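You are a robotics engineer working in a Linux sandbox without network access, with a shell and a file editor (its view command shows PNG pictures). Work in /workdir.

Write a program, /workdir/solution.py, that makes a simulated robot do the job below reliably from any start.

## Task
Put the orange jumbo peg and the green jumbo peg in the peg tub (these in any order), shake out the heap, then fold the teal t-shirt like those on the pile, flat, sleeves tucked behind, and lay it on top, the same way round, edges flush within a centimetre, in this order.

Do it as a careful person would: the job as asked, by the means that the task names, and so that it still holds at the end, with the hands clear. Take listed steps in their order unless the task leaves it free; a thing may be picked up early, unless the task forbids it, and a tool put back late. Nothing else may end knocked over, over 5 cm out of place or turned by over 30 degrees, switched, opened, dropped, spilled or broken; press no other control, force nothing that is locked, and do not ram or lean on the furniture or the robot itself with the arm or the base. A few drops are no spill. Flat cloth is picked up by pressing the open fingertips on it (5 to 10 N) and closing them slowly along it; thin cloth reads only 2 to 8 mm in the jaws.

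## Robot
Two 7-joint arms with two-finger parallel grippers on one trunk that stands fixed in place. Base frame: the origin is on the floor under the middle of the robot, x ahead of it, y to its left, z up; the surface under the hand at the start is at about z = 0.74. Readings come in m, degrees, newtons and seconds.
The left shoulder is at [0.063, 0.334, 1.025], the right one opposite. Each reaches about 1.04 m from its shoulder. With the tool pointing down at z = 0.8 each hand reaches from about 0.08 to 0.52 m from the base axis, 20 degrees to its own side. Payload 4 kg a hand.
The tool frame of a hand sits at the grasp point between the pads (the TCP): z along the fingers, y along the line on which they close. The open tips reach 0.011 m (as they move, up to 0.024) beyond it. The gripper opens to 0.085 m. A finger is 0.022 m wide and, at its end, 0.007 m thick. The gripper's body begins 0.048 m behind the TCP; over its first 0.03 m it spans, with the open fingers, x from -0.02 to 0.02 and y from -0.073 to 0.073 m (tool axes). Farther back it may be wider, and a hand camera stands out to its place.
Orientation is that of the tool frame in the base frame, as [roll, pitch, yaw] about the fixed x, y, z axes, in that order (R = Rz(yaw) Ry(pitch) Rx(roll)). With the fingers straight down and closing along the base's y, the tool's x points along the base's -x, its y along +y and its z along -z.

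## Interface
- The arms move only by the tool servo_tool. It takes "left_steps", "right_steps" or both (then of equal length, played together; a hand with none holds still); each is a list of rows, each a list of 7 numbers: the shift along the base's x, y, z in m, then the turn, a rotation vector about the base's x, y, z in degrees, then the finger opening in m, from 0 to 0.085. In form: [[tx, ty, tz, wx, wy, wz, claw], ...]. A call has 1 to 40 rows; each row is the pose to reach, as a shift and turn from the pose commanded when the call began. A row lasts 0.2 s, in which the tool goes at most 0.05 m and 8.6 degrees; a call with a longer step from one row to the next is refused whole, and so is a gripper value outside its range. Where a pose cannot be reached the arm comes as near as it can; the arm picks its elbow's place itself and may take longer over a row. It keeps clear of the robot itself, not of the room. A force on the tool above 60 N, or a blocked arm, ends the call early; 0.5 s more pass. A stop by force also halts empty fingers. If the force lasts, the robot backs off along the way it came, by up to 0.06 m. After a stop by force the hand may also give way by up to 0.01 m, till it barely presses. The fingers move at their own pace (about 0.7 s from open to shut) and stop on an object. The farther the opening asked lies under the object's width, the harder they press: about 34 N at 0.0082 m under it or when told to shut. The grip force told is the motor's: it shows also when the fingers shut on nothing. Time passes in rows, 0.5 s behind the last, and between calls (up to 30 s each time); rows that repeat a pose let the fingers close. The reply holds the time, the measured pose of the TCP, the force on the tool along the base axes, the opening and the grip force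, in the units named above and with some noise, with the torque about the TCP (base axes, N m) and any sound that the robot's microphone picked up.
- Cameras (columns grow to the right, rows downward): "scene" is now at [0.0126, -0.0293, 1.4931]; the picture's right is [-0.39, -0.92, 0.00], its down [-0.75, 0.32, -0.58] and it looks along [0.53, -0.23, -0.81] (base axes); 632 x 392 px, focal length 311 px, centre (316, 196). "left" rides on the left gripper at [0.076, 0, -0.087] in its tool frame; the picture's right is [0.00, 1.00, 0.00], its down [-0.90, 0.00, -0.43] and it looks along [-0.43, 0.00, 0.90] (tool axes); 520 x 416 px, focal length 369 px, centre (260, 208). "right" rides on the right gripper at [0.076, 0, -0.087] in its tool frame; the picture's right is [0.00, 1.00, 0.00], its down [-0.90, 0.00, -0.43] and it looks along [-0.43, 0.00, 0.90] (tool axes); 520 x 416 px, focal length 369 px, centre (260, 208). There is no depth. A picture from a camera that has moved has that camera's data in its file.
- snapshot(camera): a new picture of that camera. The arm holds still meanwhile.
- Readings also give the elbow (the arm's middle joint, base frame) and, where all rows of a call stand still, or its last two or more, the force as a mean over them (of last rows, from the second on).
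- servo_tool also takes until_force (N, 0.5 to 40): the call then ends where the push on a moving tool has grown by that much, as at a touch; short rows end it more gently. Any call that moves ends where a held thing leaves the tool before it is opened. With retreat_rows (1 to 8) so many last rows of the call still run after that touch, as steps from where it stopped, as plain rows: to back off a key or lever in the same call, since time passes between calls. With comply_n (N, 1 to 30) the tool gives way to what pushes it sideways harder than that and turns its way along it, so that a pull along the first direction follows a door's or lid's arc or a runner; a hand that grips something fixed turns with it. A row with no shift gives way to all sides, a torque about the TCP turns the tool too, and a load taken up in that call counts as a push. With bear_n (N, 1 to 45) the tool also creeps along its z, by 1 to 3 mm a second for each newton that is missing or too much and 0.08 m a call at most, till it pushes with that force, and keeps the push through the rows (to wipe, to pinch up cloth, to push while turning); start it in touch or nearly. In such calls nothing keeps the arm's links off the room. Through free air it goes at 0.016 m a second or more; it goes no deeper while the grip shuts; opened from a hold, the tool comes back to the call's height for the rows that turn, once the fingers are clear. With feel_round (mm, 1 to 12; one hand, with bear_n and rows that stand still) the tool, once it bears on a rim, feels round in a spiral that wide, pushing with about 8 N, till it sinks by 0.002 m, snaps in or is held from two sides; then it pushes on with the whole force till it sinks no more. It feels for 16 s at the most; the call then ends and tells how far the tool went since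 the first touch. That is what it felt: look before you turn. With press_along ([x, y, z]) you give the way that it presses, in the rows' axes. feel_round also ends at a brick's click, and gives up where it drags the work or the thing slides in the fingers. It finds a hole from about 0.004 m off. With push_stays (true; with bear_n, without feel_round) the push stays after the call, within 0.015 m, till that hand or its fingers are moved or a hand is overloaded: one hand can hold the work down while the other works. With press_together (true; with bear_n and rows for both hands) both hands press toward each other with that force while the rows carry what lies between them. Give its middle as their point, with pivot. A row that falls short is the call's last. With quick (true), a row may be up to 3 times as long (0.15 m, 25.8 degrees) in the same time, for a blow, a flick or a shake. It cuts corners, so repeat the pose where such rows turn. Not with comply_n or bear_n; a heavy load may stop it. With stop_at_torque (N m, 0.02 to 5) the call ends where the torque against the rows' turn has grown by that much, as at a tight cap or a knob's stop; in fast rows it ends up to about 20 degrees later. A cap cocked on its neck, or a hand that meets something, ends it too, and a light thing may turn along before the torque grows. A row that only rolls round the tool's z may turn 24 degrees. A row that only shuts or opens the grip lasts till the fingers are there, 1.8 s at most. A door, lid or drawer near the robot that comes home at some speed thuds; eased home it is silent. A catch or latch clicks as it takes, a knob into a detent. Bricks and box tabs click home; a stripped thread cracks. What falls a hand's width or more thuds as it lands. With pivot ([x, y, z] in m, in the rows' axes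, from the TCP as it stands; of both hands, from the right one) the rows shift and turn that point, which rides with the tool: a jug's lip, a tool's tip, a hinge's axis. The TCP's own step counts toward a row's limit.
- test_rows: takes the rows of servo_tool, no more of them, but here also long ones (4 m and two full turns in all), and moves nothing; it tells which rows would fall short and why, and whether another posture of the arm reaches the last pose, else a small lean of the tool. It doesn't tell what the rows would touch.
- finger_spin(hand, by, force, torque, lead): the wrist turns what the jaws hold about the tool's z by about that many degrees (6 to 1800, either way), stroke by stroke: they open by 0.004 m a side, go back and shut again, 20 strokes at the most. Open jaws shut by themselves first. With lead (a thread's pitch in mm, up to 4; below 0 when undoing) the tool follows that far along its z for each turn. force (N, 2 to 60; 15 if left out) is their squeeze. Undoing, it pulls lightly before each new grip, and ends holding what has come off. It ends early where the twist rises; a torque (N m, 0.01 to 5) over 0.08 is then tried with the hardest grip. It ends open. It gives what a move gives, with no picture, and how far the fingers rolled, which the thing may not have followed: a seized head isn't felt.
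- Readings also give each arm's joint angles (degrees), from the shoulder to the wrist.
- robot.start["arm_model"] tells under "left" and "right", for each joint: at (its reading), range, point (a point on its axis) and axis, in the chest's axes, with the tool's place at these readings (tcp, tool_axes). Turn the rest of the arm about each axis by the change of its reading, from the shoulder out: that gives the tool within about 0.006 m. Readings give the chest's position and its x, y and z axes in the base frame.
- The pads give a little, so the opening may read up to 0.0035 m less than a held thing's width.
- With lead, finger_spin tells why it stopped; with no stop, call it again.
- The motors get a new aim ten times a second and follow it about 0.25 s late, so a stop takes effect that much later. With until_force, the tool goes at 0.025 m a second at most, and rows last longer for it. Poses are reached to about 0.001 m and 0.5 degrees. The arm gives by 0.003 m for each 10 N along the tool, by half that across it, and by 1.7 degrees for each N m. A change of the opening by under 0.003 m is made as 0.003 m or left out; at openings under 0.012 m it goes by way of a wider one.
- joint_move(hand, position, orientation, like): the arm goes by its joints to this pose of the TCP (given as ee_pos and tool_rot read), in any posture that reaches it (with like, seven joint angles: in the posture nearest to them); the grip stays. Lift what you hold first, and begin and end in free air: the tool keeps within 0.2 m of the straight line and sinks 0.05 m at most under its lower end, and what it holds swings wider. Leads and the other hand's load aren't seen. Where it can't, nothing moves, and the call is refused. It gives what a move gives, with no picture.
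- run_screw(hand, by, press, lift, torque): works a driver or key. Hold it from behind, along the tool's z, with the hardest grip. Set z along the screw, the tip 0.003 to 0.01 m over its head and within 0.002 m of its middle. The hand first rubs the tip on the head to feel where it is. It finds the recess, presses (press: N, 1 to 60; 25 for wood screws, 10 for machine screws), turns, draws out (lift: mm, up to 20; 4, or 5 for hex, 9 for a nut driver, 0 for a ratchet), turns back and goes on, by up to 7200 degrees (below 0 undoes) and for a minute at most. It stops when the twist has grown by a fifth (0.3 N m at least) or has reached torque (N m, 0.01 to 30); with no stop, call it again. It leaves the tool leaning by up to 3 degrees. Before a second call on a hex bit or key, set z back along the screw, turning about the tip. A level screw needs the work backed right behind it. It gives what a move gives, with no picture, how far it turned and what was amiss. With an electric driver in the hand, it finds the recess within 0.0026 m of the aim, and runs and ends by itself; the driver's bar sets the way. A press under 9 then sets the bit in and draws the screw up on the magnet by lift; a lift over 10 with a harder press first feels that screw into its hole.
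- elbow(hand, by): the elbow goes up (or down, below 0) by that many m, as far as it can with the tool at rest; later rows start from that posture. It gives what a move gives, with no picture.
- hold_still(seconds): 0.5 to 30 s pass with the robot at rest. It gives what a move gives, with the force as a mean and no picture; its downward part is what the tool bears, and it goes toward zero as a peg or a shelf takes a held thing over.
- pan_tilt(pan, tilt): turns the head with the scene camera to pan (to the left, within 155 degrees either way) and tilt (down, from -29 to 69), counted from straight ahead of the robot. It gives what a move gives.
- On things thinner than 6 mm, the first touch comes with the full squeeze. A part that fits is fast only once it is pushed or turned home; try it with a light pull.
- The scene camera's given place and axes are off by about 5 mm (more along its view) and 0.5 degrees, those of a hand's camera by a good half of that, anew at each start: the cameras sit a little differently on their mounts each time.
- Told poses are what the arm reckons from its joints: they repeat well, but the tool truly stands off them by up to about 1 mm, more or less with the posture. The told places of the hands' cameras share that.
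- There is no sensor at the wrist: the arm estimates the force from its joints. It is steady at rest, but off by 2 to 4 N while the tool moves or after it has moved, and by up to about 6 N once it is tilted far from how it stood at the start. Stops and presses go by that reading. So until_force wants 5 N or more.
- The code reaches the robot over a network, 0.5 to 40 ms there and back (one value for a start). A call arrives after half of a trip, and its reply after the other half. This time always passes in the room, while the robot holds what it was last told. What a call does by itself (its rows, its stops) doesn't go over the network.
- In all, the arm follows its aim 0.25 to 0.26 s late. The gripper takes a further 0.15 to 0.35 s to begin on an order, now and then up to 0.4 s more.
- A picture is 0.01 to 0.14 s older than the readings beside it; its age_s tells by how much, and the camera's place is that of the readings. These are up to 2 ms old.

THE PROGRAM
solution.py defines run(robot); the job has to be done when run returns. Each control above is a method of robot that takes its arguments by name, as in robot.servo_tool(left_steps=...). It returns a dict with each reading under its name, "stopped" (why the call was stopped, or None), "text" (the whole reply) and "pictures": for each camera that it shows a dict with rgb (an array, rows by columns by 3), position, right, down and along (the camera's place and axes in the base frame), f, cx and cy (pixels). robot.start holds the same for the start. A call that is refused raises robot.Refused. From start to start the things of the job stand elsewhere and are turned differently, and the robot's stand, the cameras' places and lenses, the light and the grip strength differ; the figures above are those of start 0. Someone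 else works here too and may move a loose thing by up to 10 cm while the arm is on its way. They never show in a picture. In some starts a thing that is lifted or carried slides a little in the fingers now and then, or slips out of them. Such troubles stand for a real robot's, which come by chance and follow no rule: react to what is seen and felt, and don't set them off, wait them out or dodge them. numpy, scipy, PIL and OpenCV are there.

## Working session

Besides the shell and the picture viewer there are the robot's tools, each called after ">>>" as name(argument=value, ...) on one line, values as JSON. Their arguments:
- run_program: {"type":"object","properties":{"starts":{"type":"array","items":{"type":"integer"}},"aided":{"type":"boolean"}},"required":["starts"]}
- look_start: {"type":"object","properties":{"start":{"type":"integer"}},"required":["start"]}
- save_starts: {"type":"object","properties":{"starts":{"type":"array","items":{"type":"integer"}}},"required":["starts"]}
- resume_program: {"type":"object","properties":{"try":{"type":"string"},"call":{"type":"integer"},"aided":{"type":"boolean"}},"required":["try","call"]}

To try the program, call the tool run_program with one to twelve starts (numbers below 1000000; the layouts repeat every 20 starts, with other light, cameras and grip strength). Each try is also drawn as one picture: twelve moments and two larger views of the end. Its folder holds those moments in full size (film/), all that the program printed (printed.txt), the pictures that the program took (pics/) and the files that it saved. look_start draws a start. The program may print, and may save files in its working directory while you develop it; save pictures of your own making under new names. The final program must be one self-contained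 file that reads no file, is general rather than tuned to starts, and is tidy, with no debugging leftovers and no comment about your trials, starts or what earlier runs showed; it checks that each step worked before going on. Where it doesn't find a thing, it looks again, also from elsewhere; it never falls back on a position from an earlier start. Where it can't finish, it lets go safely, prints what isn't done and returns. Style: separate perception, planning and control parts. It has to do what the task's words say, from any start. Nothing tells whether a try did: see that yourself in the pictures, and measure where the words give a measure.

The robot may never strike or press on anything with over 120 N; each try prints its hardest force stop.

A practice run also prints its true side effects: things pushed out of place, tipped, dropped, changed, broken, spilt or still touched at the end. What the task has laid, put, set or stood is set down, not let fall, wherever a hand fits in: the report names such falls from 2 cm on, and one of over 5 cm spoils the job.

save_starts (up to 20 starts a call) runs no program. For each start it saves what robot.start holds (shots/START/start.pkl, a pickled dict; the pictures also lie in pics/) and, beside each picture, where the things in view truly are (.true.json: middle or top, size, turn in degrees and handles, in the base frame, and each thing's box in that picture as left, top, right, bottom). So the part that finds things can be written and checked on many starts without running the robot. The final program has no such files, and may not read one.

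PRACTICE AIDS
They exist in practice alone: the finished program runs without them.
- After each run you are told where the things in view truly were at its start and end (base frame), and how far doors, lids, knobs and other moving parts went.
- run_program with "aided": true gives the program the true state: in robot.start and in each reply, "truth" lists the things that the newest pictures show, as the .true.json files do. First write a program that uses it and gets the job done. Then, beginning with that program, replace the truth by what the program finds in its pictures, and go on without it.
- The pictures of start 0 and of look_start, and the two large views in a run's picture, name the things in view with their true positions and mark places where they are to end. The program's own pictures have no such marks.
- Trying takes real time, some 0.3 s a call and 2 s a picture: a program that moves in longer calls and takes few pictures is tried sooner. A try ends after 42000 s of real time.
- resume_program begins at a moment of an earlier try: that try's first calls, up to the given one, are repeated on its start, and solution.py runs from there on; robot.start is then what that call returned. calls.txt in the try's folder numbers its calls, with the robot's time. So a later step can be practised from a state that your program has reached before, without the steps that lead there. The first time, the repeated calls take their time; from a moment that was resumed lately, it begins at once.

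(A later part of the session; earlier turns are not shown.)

```bash
cd /workdir; cat src/10_geometry.py src/40_control.py
```

```text
import cv2
import numpy as np
from scipy import ndimage, optimize
from scipy.spatial import distance
from scipy.spatial.transform import Rotation

HANDS = ("left", "right")
SIDE = {"left": 1, "right": -1}
OTHER = {"left": "right", "right": "left"}
UP = np.array([0.0, 0.0, 1.0])
OPEN = 0.085
TABLE = 0.74
TUB_RIM = TABLE + 0.05
PILE_TOP = TABLE + 0.042
PEG_THICKNESS = 0.012
HAND_BALLS = np.array([[0, 0, -0.25, 0.047], [0, 0, -0.19, 0.047], [0, 0, -0.13, 0.042],
                       [0, 0.03, -0.07, 0.03], [0, -0.03, -0.07, 0.03], [0, 0, -0.02, 0.02],
                       [0.07, 0.03, -0.1, 0.025], [0.07, -0.03, -0.1, 0.025], [-0.06, 0, -0.11, 0.022]])
BALLS = np.r_[[0.055] * 4, [0.05] * 4, HAND_BALLS[:, 3]]
FINGER_BALL = 13
CAMERA_PLACE, CAMERA_PITCH = np.array([0.076, 0.0, -0.087]), 64.5


class Trouble(Exception):
    """A step did not work out."""


# ---------------------------------------------------------------- geometry

def unit(v):
    v = np.asarray(v, float)
    return v / max(np.linalg.norm(v), 1e-12)


def heading(degrees):
    return np.array([np.cos(np.radians(degrees)), np.sin(np.radians(degrees))])


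def bearing(v):
    return float(np.degrees(np.arctan2(v[1], v[0])))


def wrap(degrees, period=360.0):
    return (degrees + period / 2) % period - period / 2


def left_of(v):
    return np.array([-v[1], v[0]])


def at(xy, z):
    return np.array([xy[0], xy[1], z], float)


def turn2(degrees):
    c, s = heading(degrees)
    return np.array([[c, -s], [s, c]])


def tip_reach(gap):
    """How far the fingertips stand out beyond the tool point."""
    return 0.024 - 0.013 * (gap / OPEN) ** 2.3


def tool(azimuth, pitch=90.0, roll=0.0):
    """Fingers pointing toward an azimuth and pitched down; at roll 0 the camera is on top and the jaws are level."""
    level = Rotation.from_matrix([[0, 0, 1], [0, -1, 0], [1, 0, 0]])
    return (Rotation.from_euler("ZY", [azimuth, pitch], degrees=True) * level
            * Rotation.from_euler("z", roll, degrees=True))


class Pose:
    """Where a hand is to be: tool place, tool turn and finger opening."""

    def __init__(self, p, rot, gap):
        self.p, self.rot, self.gap = np.array(p, float), rot, float(gap)

    def but(self, p=None, rot=None, gap=None, shift=(0.0, 0.0, 0.0)):
        return Pose((self.p if p is None else np.asarray(p)) + shift, self.rot if rot is None else rot,
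                    self.gap if gap is None else gap)

    def toward(self, other, share):
        turn = (other.rot * self.rot.inv()).as_rotvec()
        return Pose(self.p + share * (other.p - self.p), Rotation.from_rotvec(share * turn) * self.rot,
                    self.gap + share * (other.gap - self.gap))

    def angle_to(self, other):
        return float(np.degrees((other.rot * self.rot.inv()).magnitude()))

    @property
    def ahead(self):
        return self.rot.apply(UP)

    @property
    def tip(self):
        return self.p + tip_reach(self.gap) * self.ahead

    @property
    def jaws(self):
        return bearing(self.rot.apply([0, 1, 0]))

    def opened(self, gap):
        """The pose with another opening and the fingertips in the same place."""
        return Pose(self.tip - tip_reach(gap) * self.ahead, self.rot, gap)


class Kinematics:
    """One arm's joints, from the model that the robot tells at the start."""

    def __init__(self, start, hand):
        model = start["arm_model"][hand]
        axes, chest = np.array(start["chest axes"]).T, np.array(start["chest position"])
        self.side = SIDE[hand]
        self.zero = np.radians(model["at"])
        self.limits = np.radians(model["range"])
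        self.points = np.array(model["point"]) @ axes.T + chest
        self.axes = np.array([unit(axes @ a) for a in model["axis"]])
        self.cross = [np.cross(np.eye(3), a) for a in self.axes]
        self.tcp = axes @ model["tcp"] + chest
        self.tool_axes = axes @ np.array(model["tool_axes"]).T
        self.shoulder = self.points[0, :2]

    def forward(self, q):
        """Tool place, tool axes, and each joint's point and axis."""
        turn, shift, points, axes = np.eye(3), np.zeros(3), [], []
        for point, axis, k, angle in zip(self.points, self.axes, self.cross, q - self.zero):
            points.append(turn @ point + shift)
            axes.append(turn @ axis)
            step = np.eye(3) + np.sin(angle) * k + (1 - np.cos(angle)) * k @ k
            shift = shift + turn @ (point - step @ point)
            turn = turn @ step
        return turn @ self.tcp + shift, turn @ self.tool_axes, np.array(points), np.array(axes)

    def azimuth(self, p):
        return bearing(np.asarray(p)[:2] - self.shoulder)

    def posture(self, p, rot):
        """Elbow-up joint angles for a tool pose, or None where there are none."""
        axes = rot.as_matrix()
        shoulder = at(self.shoulder, self.points[1, 2])
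        wrist = np.asarray(p) - axes[:, 2] * np.linalg.norm(self.tcp - self.points[5])
        upper = np.linalg.norm(self.points[3] - self.points[1])
        fore = np.linalg.norm(self.points[5] - self.points[3])
        span = np.linalg.norm(wrist - shoulder)
        if not upper - fore < span < upper + fore:
            return None
        q = np.zeros(7)
        q[0] = -self.side * np.radians(self.azimuth(wrist))
        q[1] = (np.arccos((wrist - shoulder)[2] / span)
                - np.arccos((upper ** 2 + span ** 2 - fore ** 2) / (2 * upper * span)))
        q[3] = np.pi - np.arccos((upper ** 2 + fore ** 2 - span ** 2) / (2 * upper * fore))
        _, straight, _, joint_axes = self.forward(q)
        rest = Rotation.from_matrix(axes @ straight.T)
        basis = np.stack([np.cross(joint_axes[5], straight[:, 2]), joint_axes[5], straight[:, 2]], 1)
        local = basis.T @ rest.as_matrix() @ basis
        q[4] = self.side * np.arctan2(local[1, 2], local[0, 2])
        q[5] = np.arccos(np.clip(local[2, 2], -1, 1))
        q[6] = self.side * np.arctan2(local[2, 1], -local[2, 0])
        return q if np.all((q > self.limits[:, 0]) & (q < self.limits[:, 1])) else None

    def ease(self, q):
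        """Degrees that a posture keeps from joint ends and from singular postures."""
        ends = np.minimum(q - self.limits[:, 0], self.limits[:, 1] - q)
        return float(np.degrees(min(ends.min(), abs(q[1]) + 0.12, abs(q[5]), q[3] / 2)))

    def body(self, q):
        """Middles of the balls that stand for the arm and its hand; their radii are BALLS."""
        tcp, axes, points, _ = self.forward(q)
        links = [points[a] + share * (points[b] - points[a])
                 for a, b in ((1, 3), (3, 5)) for share in (0.25, 0.5, 0.75, 1.0)]
        return np.vstack([links, tcp + HAND_BALLS[:, :3] @ axes.T])


# ---------------------------------------------------------------- control

class Arms:
    """The arms, moved by absolute poses, with the head and the cameras."""

    def __init__(self, robot, kinematics):
        self.robot, self.kinematics = robot, kinematics
        self.reply, self.head = robot.start, robot.start["head pan, tilt"]
        self.pose = {}
        for hand in HANDS:
            gap = 0.0 if self.reply[hand + "_grasp_force"] > 3 else min(OPEN, self.gap(hand))
            self.pose[hand] = self.measured(hand, gap)

    def measured(self, hand, gap):
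        rot = Rotation.from_euler("xyz", self.reply[hand + "_tool_rot"], degrees=True)
        return Pose(self.reply[hand + "_ee_pos"], rot, gap)

    def gap(self, hand):
        return self.reply[hand + "_finger_gap"]

    def force(self, hand):
        return np.array(self.reply[hand + "_contact_force"])

    def body(self, hand):
        return self.kinematics[hand].body(np.radians(self.reply[hand + "_joint angles"]))

    def play(self, rows, **options):
        """Run lists of poses, one per hand. Returns why the robot stopped early, or None."""
        count = max(len(r) for r in rows.values())
        rows = {hand: r + [r[-1]] * (count - len(r)) for hand, r in rows.items()}
        for first in range(0, count, 40):
            steps = {}
            for hand, poses in rows.items():
                now = self.pose[hand]
                steps[hand + "_steps"] = [
                    [*(pose.p - now.p).tolist(), *(pose.rot * now.rot.inv()).as_rotvec(degrees=True).tolist(),
                     float(np.clip(pose.gap, 0.0, OPEN))] for pose in poses[first:first + 40]]
            self.reply = self.robot.servo_tool(**steps, **options)
            trouble = self.reply["stopped"]
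            for hand, poses in rows.items():
                aim = poses[first:first + 40][-1]
                there = self.measured(hand, aim.gap)
                miss = np.linalg.norm(there.p - aim.p)
                if "out of reach" in self.reply["text"] and (miss > 0.006 or aim.angle_to(there) > 4):
                    trouble = trouble or "out of reach"
                self.pose[hand] = there if trouble or "bear_n" in options or miss > 0.004 else aim
            if trouble:
                return trouble
        return None

    def rows(self, waypoints, step=0.045, turn=8.0, rest=0):
        """Rows through waypoints, each a dict of hand: pose; the hands reach each waypoint together."""
        rows = {hand: [] for point in waypoints for hand in point}
        now = {hand: self.pose[hand] for hand in rows}
        for point in waypoints:
            goal = {**now, **point}
            count = int(np.ceil(max(max(np.linalg.norm(goal[h].p - now[h].p) / step,
                                        goal[h].angle_to(now[h]) / turn, 1.0) for h in rows)))
            for hand in rows:
                rows[hand] += [now[hand].toward(goal[hand], k / count) for k in range(1, count + 1)]
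            now = goal
        return {hand: r + [r[-1]] * rest for hand, r in rows.items()}

    def go(self, *waypoints, step=0.045, turn=8.0, rest=0, **options):
        return self.play(self.rows(waypoints, step, turn, rest), **options)

    def set_gap(self, hands, gap, rows=1, **options):
        return self.play({hand: [self.pose[hand].toward(self.pose[hand].but(gap=gap), k / rows)
                                 for k in range(1, rows + 1)] for hand in hands}, **options)

    def shift(self, hand, by, **options):
        return self.go({hand: self.pose[hand].but(shift=by)}, **options)

    def holds(self, hand, thickness):
        return self.pose[hand].gap <= thickness < self.gap(hand)

    def travel(self, hand, pose):
        """Go through free air to a pose, in the elbow-up posture."""
        now = self.pose[hand]
        if now.tip[2] < TABLE + 0.095 or abs(now.gap - pose.gap) > 0.002:
            self.go({hand: now.but(gap=pose.gap, shift=max(0.0, TABLE + 0.1 - now.tip[2]) * UP)})
        q = self.kinematics[hand].posture(pose.p, pose.rot)
        like = {} if q is None else {"like": np.degrees(q).tolist()}
        try:
            self.reply = self.robot.joint_move(hand=hand, position=pose.p.tolist(),
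                                               orientation=pose.rot.as_euler("xyz", degrees=True).tolist(), **like)
            self.pose[hand] = self.measured(hand, pose.gap)
        except self.robot.Refused:
            self.go({hand: pose})
        if np.linalg.norm(self.pose[hand].p - pose.p) > 0.02:
            raise Trouble(f"the {hand} hand didn't get through")

    def park(self, *hands):
        for hand in hands:
            pose = Pose([0.36, 0.46 * SIDE[hand], 1.1], tool(15 * SIDE[hand], 75), OPEN)
            if np.linalg.norm(self.pose[hand].p - pose.p) > 0.01:
                self.travel(hand, pose)

    def turn_head(self, pan, tilt):
        if np.abs(np.subtract(self.head, (pan, tilt))).max() > 1:
            self.reply, self.head = self.robot.pan_tilt(pan=float(pan), tilt=float(tilt)), (pan, tilt)

    def view(self, camera):
        picture = self.robot.snapshot(camera=camera)["pictures"][camera]
        return View(picture, self.gap(camera) if camera in HANDS else None)


class ClothHands:
    """What the hands do with cloth. Each move checks that they still hold it."""

    LOOSE_GAP = 0.026

    def __init__(self, arms):
        self.arms = arms

    def holds(self, hand):
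        return self.arms.holds(hand, 0.0008)

    def check(self, hands, stopped=None):
        for hand in hands:
            if not self.holds(hand):
                raise Trouble(f"the {hand} hand doesn't hold the shirt")
        if stopped:
            raise Trouble(f"the move was stopped: {stopped}")

    def hover(self, poses):
        for hand, pose in poses.items():
            self.arms.travel(hand, pose.opened(OPEN).but(shift=0.045 * UP - 0.07 * pose.ahead))

    def pinch(self, poses, floor=TABLE, thickness=0.01, gap=0.042):
        """Press the open fingertips on the cloth and close them slowly along it."""
        def seated(clear):
            return {hand: pose.opened(gap).but(
                shift=(floor + clear + 0.011 * abs(pose.rot.as_matrix()[2, 0]) - pose.tip[2]) * UP)
                for hand, pose in poses.items()}

        def close(shares):
            return self.arms.play({hand: [self.arms.pose[hand].but(gap=share * gap) for share in shares + [0.0] * 3]
                                   for hand in poses}, bear_n=float(7 + bias), press_along=[0, 0, -1])

        bias = np.clip(np.mean([self.arms.force(hand)[2] for hand in poses]), 0.0, 3.0)
        stopped = self.arms.go(seated(thickness + 0.03), seated(thickness + 0.008), seated(thickness))
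        if not stopped and close([1.0] * (2 + round(thickness / 0.003)) + [0.8, 0.6, 0.4, 0.2]):
            stopped = close([])
        self.check(poses, stopped)

    def carry(self, track, step=0.04, rest=0):
        self.check(track[0], self.arms.go(*track, step=step, rest=rest))

    def shake(self, hands, stroke=0.09):
        poses = {hand: self.arms.pose[hand] for hand in hands}
        self.check(hands, self.arms.play({hand: [pose.but(shift=-stroke * UP), pose] * 2 + [pose]
                                          for hand, pose in poses.items()}, quick=True))

    def pair(self):
        poses = self.arms.pose
        return Pair({hand: poses[hand].tip for hand in HANDS}, {hand: poses[hand].jaws for hand in HANDS})

    def stretch(self, widest):
        """Draw the hands apart till the cloth between them is taut."""
        pair = self.pair()
        way = at(heading(pair.bearing), 0.0)

        def apart(by):
            return {hand: self.arms.pose[hand].but(shift=SIDE[hand] * by / 2 * way) for hand in HANDS}

        def tension():
            return (self.arms.force("right") - self.arms.force("left")) @ way / 2

        if tension() < 3 and widest > pair.span + 0.004:
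            self.arms.go(apart(widest - pair.span), step=0.005, until_force=5)
            if tension() > 5:
                self.arms.go(apart(-0.002 * tension()))
        self.check(HANDS)

    def release(self, track):
        """Open the fingers a little and leave along a track."""
        self.arms.set_gap(track[0], self.LOOSE_GAP)
        self.arms.go(*[{hand: pose.but(gap=self.LOOSE_GAP) for hand, pose in poses.items()} for poses in track], step=0.03)

    def put_down(self, place):
        """Lower whatever a hand still holds to a place on the table, and let go."""
        held = [hand for hand in HANDS if self.holds(hand)]
        for hand in HANDS:
            if hand not in held:
                self.arms.park(hand)
        if held:
            middle = np.mean([self.arms.pose[hand].tip for hand in held], 0)
            if middle[2] > TABLE + 0.05:
                over = at(place - middle[:2], max(0.0, TABLE + 0.15 - middle[2]))
                self.arms.go({hand: self.arms.pose[hand].but(shift=over) for hand in held})
                for height, options in ((0.07, {}), (0.005, {"step": 0.005, "until_force": 6})):
                    self.arms.go({hand: self.arms.pose[hand].but(shift=(TABLE + height - self.arms.pose[hand].tip[2]) * UP)
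                                  for hand in held}, **options)
            self.arms.set_gap(held, 0.04)
            self.arms.park(*held)
```

```bash
cd /workdir; cat src/20_perception.py
```

```text
# ---------------------------------------------------------------- perception

# hue range in degrees, least saturation, least brightness
COLOURS = {"teal": (150, 205, 0.18, 0.03), "sunlit teal": (115, 205, 0.16, 0.03), "pink": (312, 370, 0.16, 0.15),
           "purple": (245, 305, 0.18, 0.1), "yellow": (22, 70, 0.35, 0.15), "orange": (5, 40, 0.25, 0.25),
           "green": (90, 175, 0.2, 0.1)}

# A t-shirt's body as (across, along) from the middle of its collar, and the room that its sleeves may take.
SHIRT_WIDTH, SHIRT_LENGTH, NECK_HALF = 0.32, 0.432, 0.054
HALF_BODY = np.array([[0, 0.018], [0.03, 0.014], [NECK_HALF, 0], [0.138, 0.053], [0.16, 0.18], [0.16, SHIRT_LENGTH]])
BODY = np.vstack([HALF_BODY, HALF_BODY[::-1] * [-1, 1]])
SLEEVES = np.array([[0.13, 0.04], [0.27, 0.04], [0.27, 0.27], [-0.27, 0.27], [-0.27, 0.04], [-0.13, 0.04]])

# Half of a peg's outline in mm, from its handles to its jaws, and the least match: lying on its side, or on one arm.
PEG_ON_SIDE = (np.array([[3, 0], [0, 3.5], [-39, 10.5], [-39, 14.3], [-3, 10.3], [27, 8.3], [39, 5], [39, 0], [24, 0],
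                         [18, 3.3], [11, 0]]), 0.53)
PEG_ON_ARM = (np.array([[-39, 0], [-39, 8.5], [39, 8.5], [39, 0]]), 0.7)


class View:
    """One picture with its camera; gap is the opening of the fingers before a hand's camera."""

    def __init__(self, picture, gap=None):
        self.rgb = np.asarray(picture["rgb"], np.float32) / 255
        self.position = np.array(picture["position"], float)
        self.axes = np.array([picture["right"], picture["down"], picture["along"]], float)
        self.f, self.centre = float(picture["f"]), np.array([picture["cx"], picture["cy"]], float)
        self.gap = gap

    def sample(self, points):
        """The colours at points in the room, and which of them are in the picture and clear of the fingers."""
        local = (points - self.position) @ self.axes.T
        flat = local[..., :2] / np.maximum(local[..., 2:], 1e-3)
        pixels = (self.centre - 0.5 + self.f * flat).astype(np.float32)
        seen = np.all((pixels >= 0) & (pixels <= np.array(self.rgb.shape[1::-1]) - 1), -1)
        if self.gap is not None:
            seen &= (np.abs(flat[..., 0]) < 4.1 * self.gap - 0.02) | (flat[..., 1] < 0.06 + 0.8 * self.gap)
        return cv2.remap(self.rgb, pixels, None, cv2.INTER_LINEAR), seen


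class Map:
    """A view laid out on a plane: a level one, or with axes given, any other."""

    def __init__(self, view, centre, half, cell, axes=((1, 0, 0), (0, 1, 0))):
        axes = np.array(axes, float)
        self.cell, self.corner = cell, axes @ centre - half
        steps = np.arange(-half, half, cell)
        self.rgb, self.seen = view.sample(centre + np.stack(np.meshgrid(steps, steps), -1) @ axes)
        self.hue, self.saturation, self.brightness = cv2.split(cv2.cvtColor(
            cv2.GaussianBlur(self.rgb, (0, 0), 0.7), cv2.COLOR_RGB2HSV))

    def coloured(self, name):
        low, high, saturation, brightness = COLOURS[name]
        return (((self.hue - low) % 360 <= high - low) & (self.saturation >= saturation)
                & (self.brightness >= brightness))

    def points(self, mask):
        return self.corner + self.cell * np.argwhere(mask)[:, ::-1]

    def cells(self, points):
        return (np.asarray(points) - self.corner) / self.cell

    def read(self, field, points):
        return ndimage.map_coordinates(field, self.cells(points).T[::-1], order=1, mode="nearest")

    def disc(self, radius):
        return cv2.getStructuringElement(cv2.MORPH_ELLIPSE, (2 * max(1, round(radius / self.cell)) + 1,) * 2)

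    def blobs(self, mask, least_area, bridge):
        """The patches of a mask with their holes filled, largest first."""
        mask = cv2.morphologyEx(mask.astype(np.uint8), cv2.MORPH_CLOSE, self.disc(bridge))
        labels, count = ndimage.label(ndimage.binary_fill_holes(mask))
        areas = np.bincount(labels.ravel(), minlength=count + 1)[1:] * self.cell ** 2
        return [labels == k + 1 for k in np.argsort(-areas) if areas[k] >= least_area]

    def whole(self, mask):
        """Whether all of a patch is in view."""
        inside = np.pad(self.seen[1:-1, 1:-1], 1)
        return bool(inside[ndimage.binary_dilation(mask)].all())


class Box:
    """A rectangle on a level: its length runs along ahead."""

    def __init__(self, points, ahead):
        self.ahead, self.left = unit(ahead), left_of(unit(ahead))
        local = points @ np.array([self.ahead, self.left]).T
        low, high = np.percentile(local, [0.05, 99.95], 0)
        self.length, self.width = high - low
        self.centre, self.centroid = (low + high) / 2 @ np.array([self.ahead, self.left]), points.mean(0)

    def local(self, points):
        return (np.asarray(points) - self.centre) @ np.array([self.ahead, self.left]).T

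    def place(self, along, across):
        return self.centre + along * self.ahead + across * self.left

    def distance(self, points):
        """How far points lie outside the box; below zero inside it."""
        return (np.abs(self.local(points)) - [self.length / 2, self.width / 2]).max(-1)


def tightest_box(points, toward=(1.0, 0.0)):
    """The smallest box round points; of the two ways along its length, ahead is the one nearer to toward."""
    _, (first, second), angle = cv2.minAreaRect(points.astype(np.float32))
    ahead = heading(angle if first >= second else angle + 90)
    return Box(points, ahead if ahead @ toward >= 0 else -ahead)


def side_edges(local, stations, thickness=0.012):
    """The right and left ends of points, given as (along, across), at each station along them."""
    bands = [local[np.abs(local[:, 0] - s) <= thickness / 2, 1] for s in stations]
    return np.array([(b.min(), b.max()) if len(b) else (np.nan, np.nan) for b in bands])


def squared_box(points, ahead):
    """The box round a folded garment, turned to the line midway between its sides."""
    box = Box(points, ahead)
    for _ in range(2):
        stations = np.linspace(-0.36, 0.36, 13) * box.length
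        middles = side_edges(box.local(points), stations).mean(1)
        known = np.isfinite(middles)
        if known.sum() > 2:
            box = Box(points, box.ahead + np.polyfit(stations[known], middles[known], 1)[0] * box.left)
    return box


def neck_notch(box, points):
    """How deep the far end of a box's contents is cut out in the middle."""
    local = box.local(points)[:, ::-1]
    ends = side_edges(local, np.arange(-0.07, 0.0701, 0.005), 0.006)[:, 1]
    return float(min(np.nanmax(ends[:10]), np.nanmax(ends[-10:])) - np.nanmin(ends[10:-10]))


def find_patch(view, colour, near, z, half, least_area, cell=0.002):
    """The points of the largest patch of a colour, and whether all of it is in view; (None, False) if there is none."""
    plan = Map(view, at(near, z), half, cell)
    patches = plan.blobs(plan.coloured(colour), least_area, 0.003)
    return (plan.points(patches[0]), plan.whole(patches[0])) if patches else (None, False)


def pile_box(points):
    """The box of the pile's top shirt, with ahead toward its collar, whose thin tips don't show in full."""
    box = squared_box(points, tightest_box(points).ahead)
    box = max(box, Box(points, -box.ahead), key=lambda b: neck_notch(b, points))
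    box.centre, box.length = box.place(0.003, 0.0), box.length + 0.006
    return box


def edge_field(picture, faint):
    """The edges in a picture as two fields that tell their direction, whichever side is the brighter."""
    dx, dy = (np.atleast_3d(cv2.Sobel(picture, -1, *order, scale=1 / 8)) for order in ((1, 0), (0, 1)))
    size = (dx ** 2 + dy ** 2).sum(-1) + faint ** 2
    return (dx ** 2 - dy ** 2).sum(-1) / size, (2 * dx * dy).sum(-1) / size


def peg_match(plan, colour, half_outline, angles):
    """Where colour and edges best match a peg's outline: (score, middle, angle)."""
    red, green, blue = cv2.split(cv2.GaussianBlur(plan.rgb, (0, 0), 0.5))
    if colour == "orange":
        tint = np.maximum(red - green - np.maximum(0.9 * (green - blue), 2.5 * (blue - green)), -0.1) + 0.6 * red
    else:
        tint = np.maximum(green - np.maximum(red, blue), 0.0)
    edges = edge_field(plan.rgb, 0.03)
    outline = np.vstack([half_outline, half_outline[::-1] * [1, -1]]) / 1000
    best, size = (0.0, None, 0), round(0.048 / plan.cell)
    for angle in angles:
        corners = np.round((outline @ turn2(angle).T / plan.cell + size) * 8 + 3.5).astype(np.int32)
        peg = cv2.resize(cv2.fillPoly(np.zeros((16 * size + 8,) * 2, np.float32), [corners], 1), None,
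                         fx=1 / 8, fy=1 / 8, interpolation=cv2.INTER_AREA)
        rim = edge_field(peg, 0.2)
        by_edges = sum(cv2.filter2D(a, -1, b) for a, b in zip(edges, rim)) / np.hypot(*rim).sum()
        window = cv2.dilate((peg > 0.5).astype(np.uint8), plan.disc(0.005)).astype(np.float32)
        window /= window.sum()
        peg -= (peg * window).sum()
        peg /= np.sqrt((peg ** 2 * window).sum())
        mean, square, match = (cv2.filter2D(a, -1, b) for a, b in
                               ((tint, window), (tint ** 2, window), (tint, peg * window)))
        by_colour = match / np.sqrt(np.maximum(square - mean ** 2, 0) + 0.02 ** 2)
        score = plan.seen * np.sqrt(np.maximum(by_colour, 0) * np.maximum(by_edges, 0))
        top = np.unravel_index(score.argmax(), score.shape)
        if score[top] > best[0]:
            best = (float(score[top]), plan.corner + plan.cell * np.array(top[::-1]), angle)
    return best


def find_peg(view, colour, near, half, shapes=(PEG_ON_SIDE,)):
    """The middle of a peg and the way to its jaws, or None."""
    z = TABLE + 0.023
    for half_outline, least in shapes:
        score, middle, angle = peg_match(Map(view, at(near, z), half, 0.002), colour, half_outline, range(0, 360, 6))
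        if score > least:
            _, middle, angle = peg_match(Map(view, at(middle, z), 0.055, 0.001), colour, half_outline,
                                         range(angle - 4, angle + 5, 2))
            return middle, heading(angle)
    return None


def peg_in_tub(view, colour, tub):
    """The middle of what shows of a peg inside the tub, or None."""
    plan = Map(view, at(tub.centre, TABLE + 0.03), 0.09, 0.002)
    points = plan.points(plan.coloured(colour) & plan.seen)
    points = points[tub.distance(points) < -0.009]
    return points.mean(0) if len(points) * plan.cell ** 2 > 0.0003 else None


def tub_stayed(view, tub):
    """Whether what is seen of the tub is still within its box."""
    points, _ = find_patch(view, "purple", tub.centre, TUB_RIM, 0.2, 0.001)
    return points is not None and np.mean(tub.distance(points) > 0.01) < 0.03


def shirt_mask(plan):
    """The largest patch of teal cloth, or None."""
    cloth = cv2.morphologyEx(plan.coloured("sunlit teal").astype(np.uint8), cv2.MORPH_OPEN, np.ones((2, 2), np.uint8))
    teal = plan.coloured("teal")
    return next((patch for patch in plan.blobs(cloth, 0.006, 0.003) if teal[patch].mean() > 0.15), None)


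def find_print(plan, mask):
    """The middle of the print on the shirt's front, or None where it doesn't show."""
    inner = cv2.erode(mask.astype(np.uint8), plan.disc(0.008)) > 0
    points = plan.points(inner & plan.coloured("yellow"))
    return np.median(points, 0) if len(points) * plan.cell ** 2 > 0.0009 else None


def hangs_front_on(view, middle, line):
    """Whether the print is seen on a shirt that hangs round a place, with its width along a line."""
    plan = Map(view, middle, 0.24, 0.003, (at(line, 0.0), UP))
    mask = shirt_mask(plan)
    return mask is not None and find_print(plan, mask) is not None


class Cloth:
    """The shirt as it lies, seen from above."""

    def __init__(self, view, near, z=TABLE + 0.006, half=0.5):
        self.map, self.z = Map(view, at(near, z), half, 0.002), z
        self.mask = shirt_mask(self.map)
        self.found = self.mask is not None
        if self.found:
            self.points = self.map.points(self.mask)
            self.area = len(self.points) * self.map.cell ** 2
            self.whole = self.map.whole(self.mask)
            self.emblem = find_print(self.map, self.mask)
            self.front_up = self.emblem is not None
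            self.depth = self.map.cell * (ndimage.distance_transform_edt(self.mask)
                                          - ndimage.distance_transform_edt(~self.mask))

    def extreme(self, way, near=None, within=np.inf):
        """The point of the cloth that lies farthest along a way, of those near a place."""
        points = self.points
        if near is not None:
            apart = np.linalg.norm(points - near, axis=1)
            points = points[apart <= max(within, apart.min() + 0.01)]
        reach = points @ unit(way)
        return points[reach > reach.max() - 0.003].mean(0)

    def outward(self, point):
        """The way out of the cloth at a point of its edge."""
        return unit(point - self.points[np.linalg.norm(self.points - point, axis=1) < 0.045].mean(0))


def along_outline(corners, step=0.008):
    return np.vstack([np.linspace(a, b, int(np.linalg.norm(b - a) / step) + 2)[:-1]
                      for a, b in zip(corners[:-1], corners[1:])])


class ShirtFit:
    """The best match of a flat t-shirt to the cloth, laid on from the hem.

    collar is the middle of its top and down the way to its hem. neck is where the top is seen to be: that is
    nearer to the hem by turn_up, if the hem is turned up.
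    """

    HEM = along_outline(np.array([[0.16, 0.26], [0.16, SHIRT_LENGTH], [-0.16, SHIRT_LENGTH], [-0.16, 0.26]]))
    TOP = along_outline(np.vstack([HALF_BODY[3:0:-1] * [-1, 1], HALF_BODY[:4]]))

    def __init__(self, cloth):
        self.cloth = cloth
        self.cell, self.corner = 0.004, np.array([-0.4, -0.2])
        self.body, self.outside = self.templates()
        self.inner = np.argwhere(self.body[::2, ::2] > 0.5)[:, ::-1] * 2 * self.cell + self.corner
        self.sparse = cloth.map.corner + 4 * cloth.map.cell * np.argwhere(cloth.mask[::4, ::4])[:, ::-1]
        best = max((self.refine(guess, self.score, 1.0) for guess in self.guesses()), key=self.score)
        self.collar, self.down = best[:2], heading(best[2])
        self.cover, self.spill, self.hem, _ = self.measures(best)
        slid = max((best + at(by * self.down, 0.0) for by in np.arange(0, 0.1, 0.005)), key=self.top_score)
        slid = self.refine(slid, self.top_score, 0.4)
        self.neck, self.top = slid[:2], self.top_score(slid)
        self.turn_up = float((self.neck - self.collar) @ self.down)

    @staticmethod
    def refine(pose, score, stride):
        simplex = pose + stride * np.vstack([np.zeros(3), np.diag([0.015, 0.015, 6])])
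        return optimize.minimize(lambda x: -score(x), pose, method="Nelder-Mead",
                                 options={"initial_simplex": simplex, "xatol": 5e-4, "fatol": 1e-4, "maxfev": 200}).x

    def templates(self):
        body, sleeves = (cv2.fillPoly(np.zeros((200, 200), np.float32),
                                      [np.round((shape - self.corner) / self.cell * 16).astype(np.int32)], 1, shift=4)
                         for shape in (BODY, SLEEVES))
        return body, cv2.GaussianBlur(1 - np.maximum(body, sleeves), (0, 0), 1)

    @staticmethod
    def axes(angle):
        return np.array([left_of(heading(angle)), heading(angle)])

    def on_edge(self, part, pose, within):
        depth = self.cloth.map.read(self.cloth.depth, pose[:2] + part @ self.axes(pose[2]))
        return float(np.mean(1 / (1 + (depth / within) ** 2)))

    def top_score(self, pose):
        return self.on_edge(self.TOP, pose, 0.005)

    def measures(self, pose):
        """The shares of the body that are covered, of cloth beyond the shirt, and of hem and top on the cloth's edge."""
        axes = self.axes(pose[2])
        inner = self.cloth.map.read(self.cloth.depth, pose[:2] + self.inner @ axes)
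        local = ((self.sparse - pose[:2]) @ axes.T - self.corner) / self.cell
        spill = ndimage.map_coordinates(self.outside, local.T[::-1], order=1, cval=1).sum() / len(self.inner)
        return (np.clip(0.5 + inner / 0.008, 0, 1).mean(), spill,
                self.on_edge(self.HEM, pose, 0.015), self.on_edge(self.TOP, pose, 0.008))

    def score(self, pose):
        cover, spill, hem, top = self.measures(pose)
        return cover - 5 * spill + 0.7 * hem + 0.15 * top ** 2

    def guesses(self):
        """The likeliest poses among those that put the hem at the cloth's far end, for each way."""
        poses = []
        for angle in range(0, 360, 10):
            axes = self.axes(angle)
            local = self.sparse @ axes.T
            end = np.percentile(local[:, 1], 98)
            middle = np.median(local[local[:, 1] > end - 0.15, 0])
            poses.append(np.r_[np.array([middle, end + 0.008 - SHIRT_LENGTH]) @ axes, angle])
        scores = np.array([self.score(pose) for pose in poses])
        peaks = np.flatnonzero((scores >= np.roll(scores, 1)) & (scores >= np.roll(scores, -1)))
        return [poses[k] for k in peaks[np.argsort(-scores[peaks])[:4]]]

    def place(self, across, along):
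        return self.collar + across * left_of(self.down) + along * self.down

    def local(self, points):
        return (points - self.collar) @ np.array([left_of(self.down), self.down]).T

    @property
    def shows_hem(self):
        return self.hem > 0.78 and self.cover > 0.6 and self.spill < 0.028

    @property
    def shows_top(self):
        return self.hem > 0.72 and self.top > 0.55 and self.turn_up < 0.1

    @property
    def flat(self):
        return (self.shows_hem and self.cover > 0.93 and self.turn_up < 0.018 and self.cloth.area > 0.131
                and self.top > (0.62 if self.cloth.area > 0.137 else 0.69))


class Strip:
    """The shirt with its sides folded in: a box with ahead toward the hem, and the half widths along it."""

    def __init__(self, cloth, ahead):
        self.cloth, self.box = cloth, squared_box(cloth.points, ahead)
        stations = np.arange(0.05, self.box.length - 0.02, 0.02) - self.box.length / 2
        edges = side_edges(self.box.local(cloth.points), stations)
        middle = np.nanmedian(edges.mean(1))
        self.box.centre, self.halves = self.box.place(0.0, middle), np.abs(edges - middle)

    @property
    def even(self):
        return (not self.cloth.front_up and abs(self.box.length - SHIRT_LENGTH) < 0.025
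                and abs(self.halves.mean() - 0.09) < 0.012 and np.abs(self.halves - 0.089).max() < 0.023)

    def shoulders(self):
        """For each hand the pinch point at a corner of the strip, where the folded side lies on the shoulder."""
        across = (np.clip(self.halves[:2].mean(0), 0.08, 0.095)[::-1] - 0.019) * [1, -1]
        along = side_edges(self.box.local(self.cloth.points)[:, ::-1], across, 0.004)[:, 0] + 0.016
        return {hand: self.box.place(*point) for hand, point in zip(HANDS, zip(along, across))}


def cloth_on_pile(view, pile, height):
    cloth = Cloth(view, pile.centre, PILE_TOP + height, 0.22)
    if not cloth.found:
        raise Trouble("the shirt isn't seen on the pile")
    return cloth


def lower_half(view, pile):
    """Where the hem's middle is, along and across the pile, with only the strip's lower half laid down."""
    local = pile.local(cloth_on_pile(view, pile, 0.006).points)
    sides = side_edges(local, (0.0, 0.018, 0.036))
    hem = side_edges(local[:, ::-1], np.mean(sides) + np.array([-0.05, 0.0, 0.05]))[:, 1]
    if not -0.035 < np.diff(sides).mean() - pile.width < 0.025:
        raise Trouble("the strip's lower half doesn't lie folded on the pile")
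    return np.array([hem.mean(), sides.mean()])


class PileGauge:
    """Measures on the pile with the head's camera. A view of the bare pile takes out that camera's own error."""

    COLLAR_BEYOND_PRINT, FOLD_BULGE = 0.117, 0.008

    def __init__(self, view, pile):
        points, _ = find_patch(view, "pink", pile.centre, PILE_TOP - 0.01, 0.22, 0.015)
        if points is None or np.linalg.norm(points.mean(0) - pile.centroid) > 0.035:
            raise Trouble("the pile is no longer where it was")
        self.pile, self.error = pile, points.mean(0) - pile.centroid

    def upper_half(self, view):
        """How far the held collar has to go along and across the pile to centre the shirt; the fold follows half way."""
        emblem = cloth_on_pile(view, self.pile, 0.022).emblem
        if emblem is None:
            raise Trouble("the shirt's print doesn't show on top")
        local = self.pile.local(cloth_on_pile(view, self.pile, 0.008).points - self.error)
        collar = self.pile.local(emblem - self.error)[0] + self.COLLAR_BEYOND_PRINT
        fold = side_edges(local[:, ::-1], (-0.05, 0.0, 0.05))[:, 0].mean() - self.FOLD_BULGE
        return -np.nan_to_num([(collar + fold) / 1.5, side_edges(local, (0.0, 0.02, 0.04)).mean()])


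def roughness(view, pile):
    """The contrast of the creases on the folded shirt, below its collar and apart from its print."""
    plan = Map(view, at(pile.centre, PILE_TOP + 0.015), 0.13, 0.001)
    cloth = shirt_mask(plan)
    plain = cloth & (cv2.dilate(plan.coloured("yellow").astype(np.uint8), plan.disc(0.004)) == 0)
    inner = plain & (cv2.erode(cloth.astype(np.uint8), plan.disc(0.016)) > 0)
    light = np.log(plan.rgb[..., 1] + plan.rgb[..., 2] + 0.05) * plain
    fine, coarse = (cv2.GaussianBlur(light, (0, 0), size)[inner]
                    / cv2.GaussianBlur(plain.astype(np.float32), (0, 0), size)[inner] for size in (1.8, 7))
    return float(np.percentile(np.abs(fine - coarse)[pile.local(plan.points(inner))[:, 0] < 0.04], 97))


class Packet:
    """The folded shirt on the pile, seen from above.

    misfit is how far its worst edge is from the pile's, and off_centre how far its print is from the middle line.
    """

    def __init__(self, view, pile):
        cloth = cloth_on_pile(view, pile, 0.008)
        local, half = pile.local(cloth.points), np.array([pile.length, pile.width]) / 2
        outermost = np.percentile(local, [0.1, 99.85], 0) - [-half, half]
        sides = side_edges(local, np.arange(-0.08, 0.061, 0.02)) - [-half[1], half[1]]
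        fold = side_edges(local[:, ::-1], (-0.06, -0.03, 0.0, 0.03, 0.06))[:, 0] + half[0]
        self.misfit = np.abs(np.r_[outermost.ravel(), sides.mean(0), fold.mean(), 0.65 * sides.ravel()]).max()
        under = Map(view, at(pile.centre, PILE_TOP - 0.01), 0.25, 0.002)
        uncovered = sum(np.sum(pile.distance(under.points(patch)) > 0.008)
                        for patch in under.blobs(under.coloured("pink"), 0.001, 0.002)) * under.cell ** 2
        self.in_place = cloth.front_up and self.misfit < 0.03 and uncovered < 0.0005
        self.off_centre = abs(pile.local(cloth.emblem)[1]) if self.in_place else np.inf
        self.roughness = roughness(view, pile) if self.in_place else np.inf

    def neat(self, leniency):
        """Whether it is flush, centred and smooth; a leniency from 0 to 1 uses up the margin for errors of measure."""
        return (self.misfit < 0.0085 + 0.0015 * leniency and self.off_centre < 0.013 + 0.005 * leniency
                and self.roughness < 0.105 + 0.04 * leniency)
```

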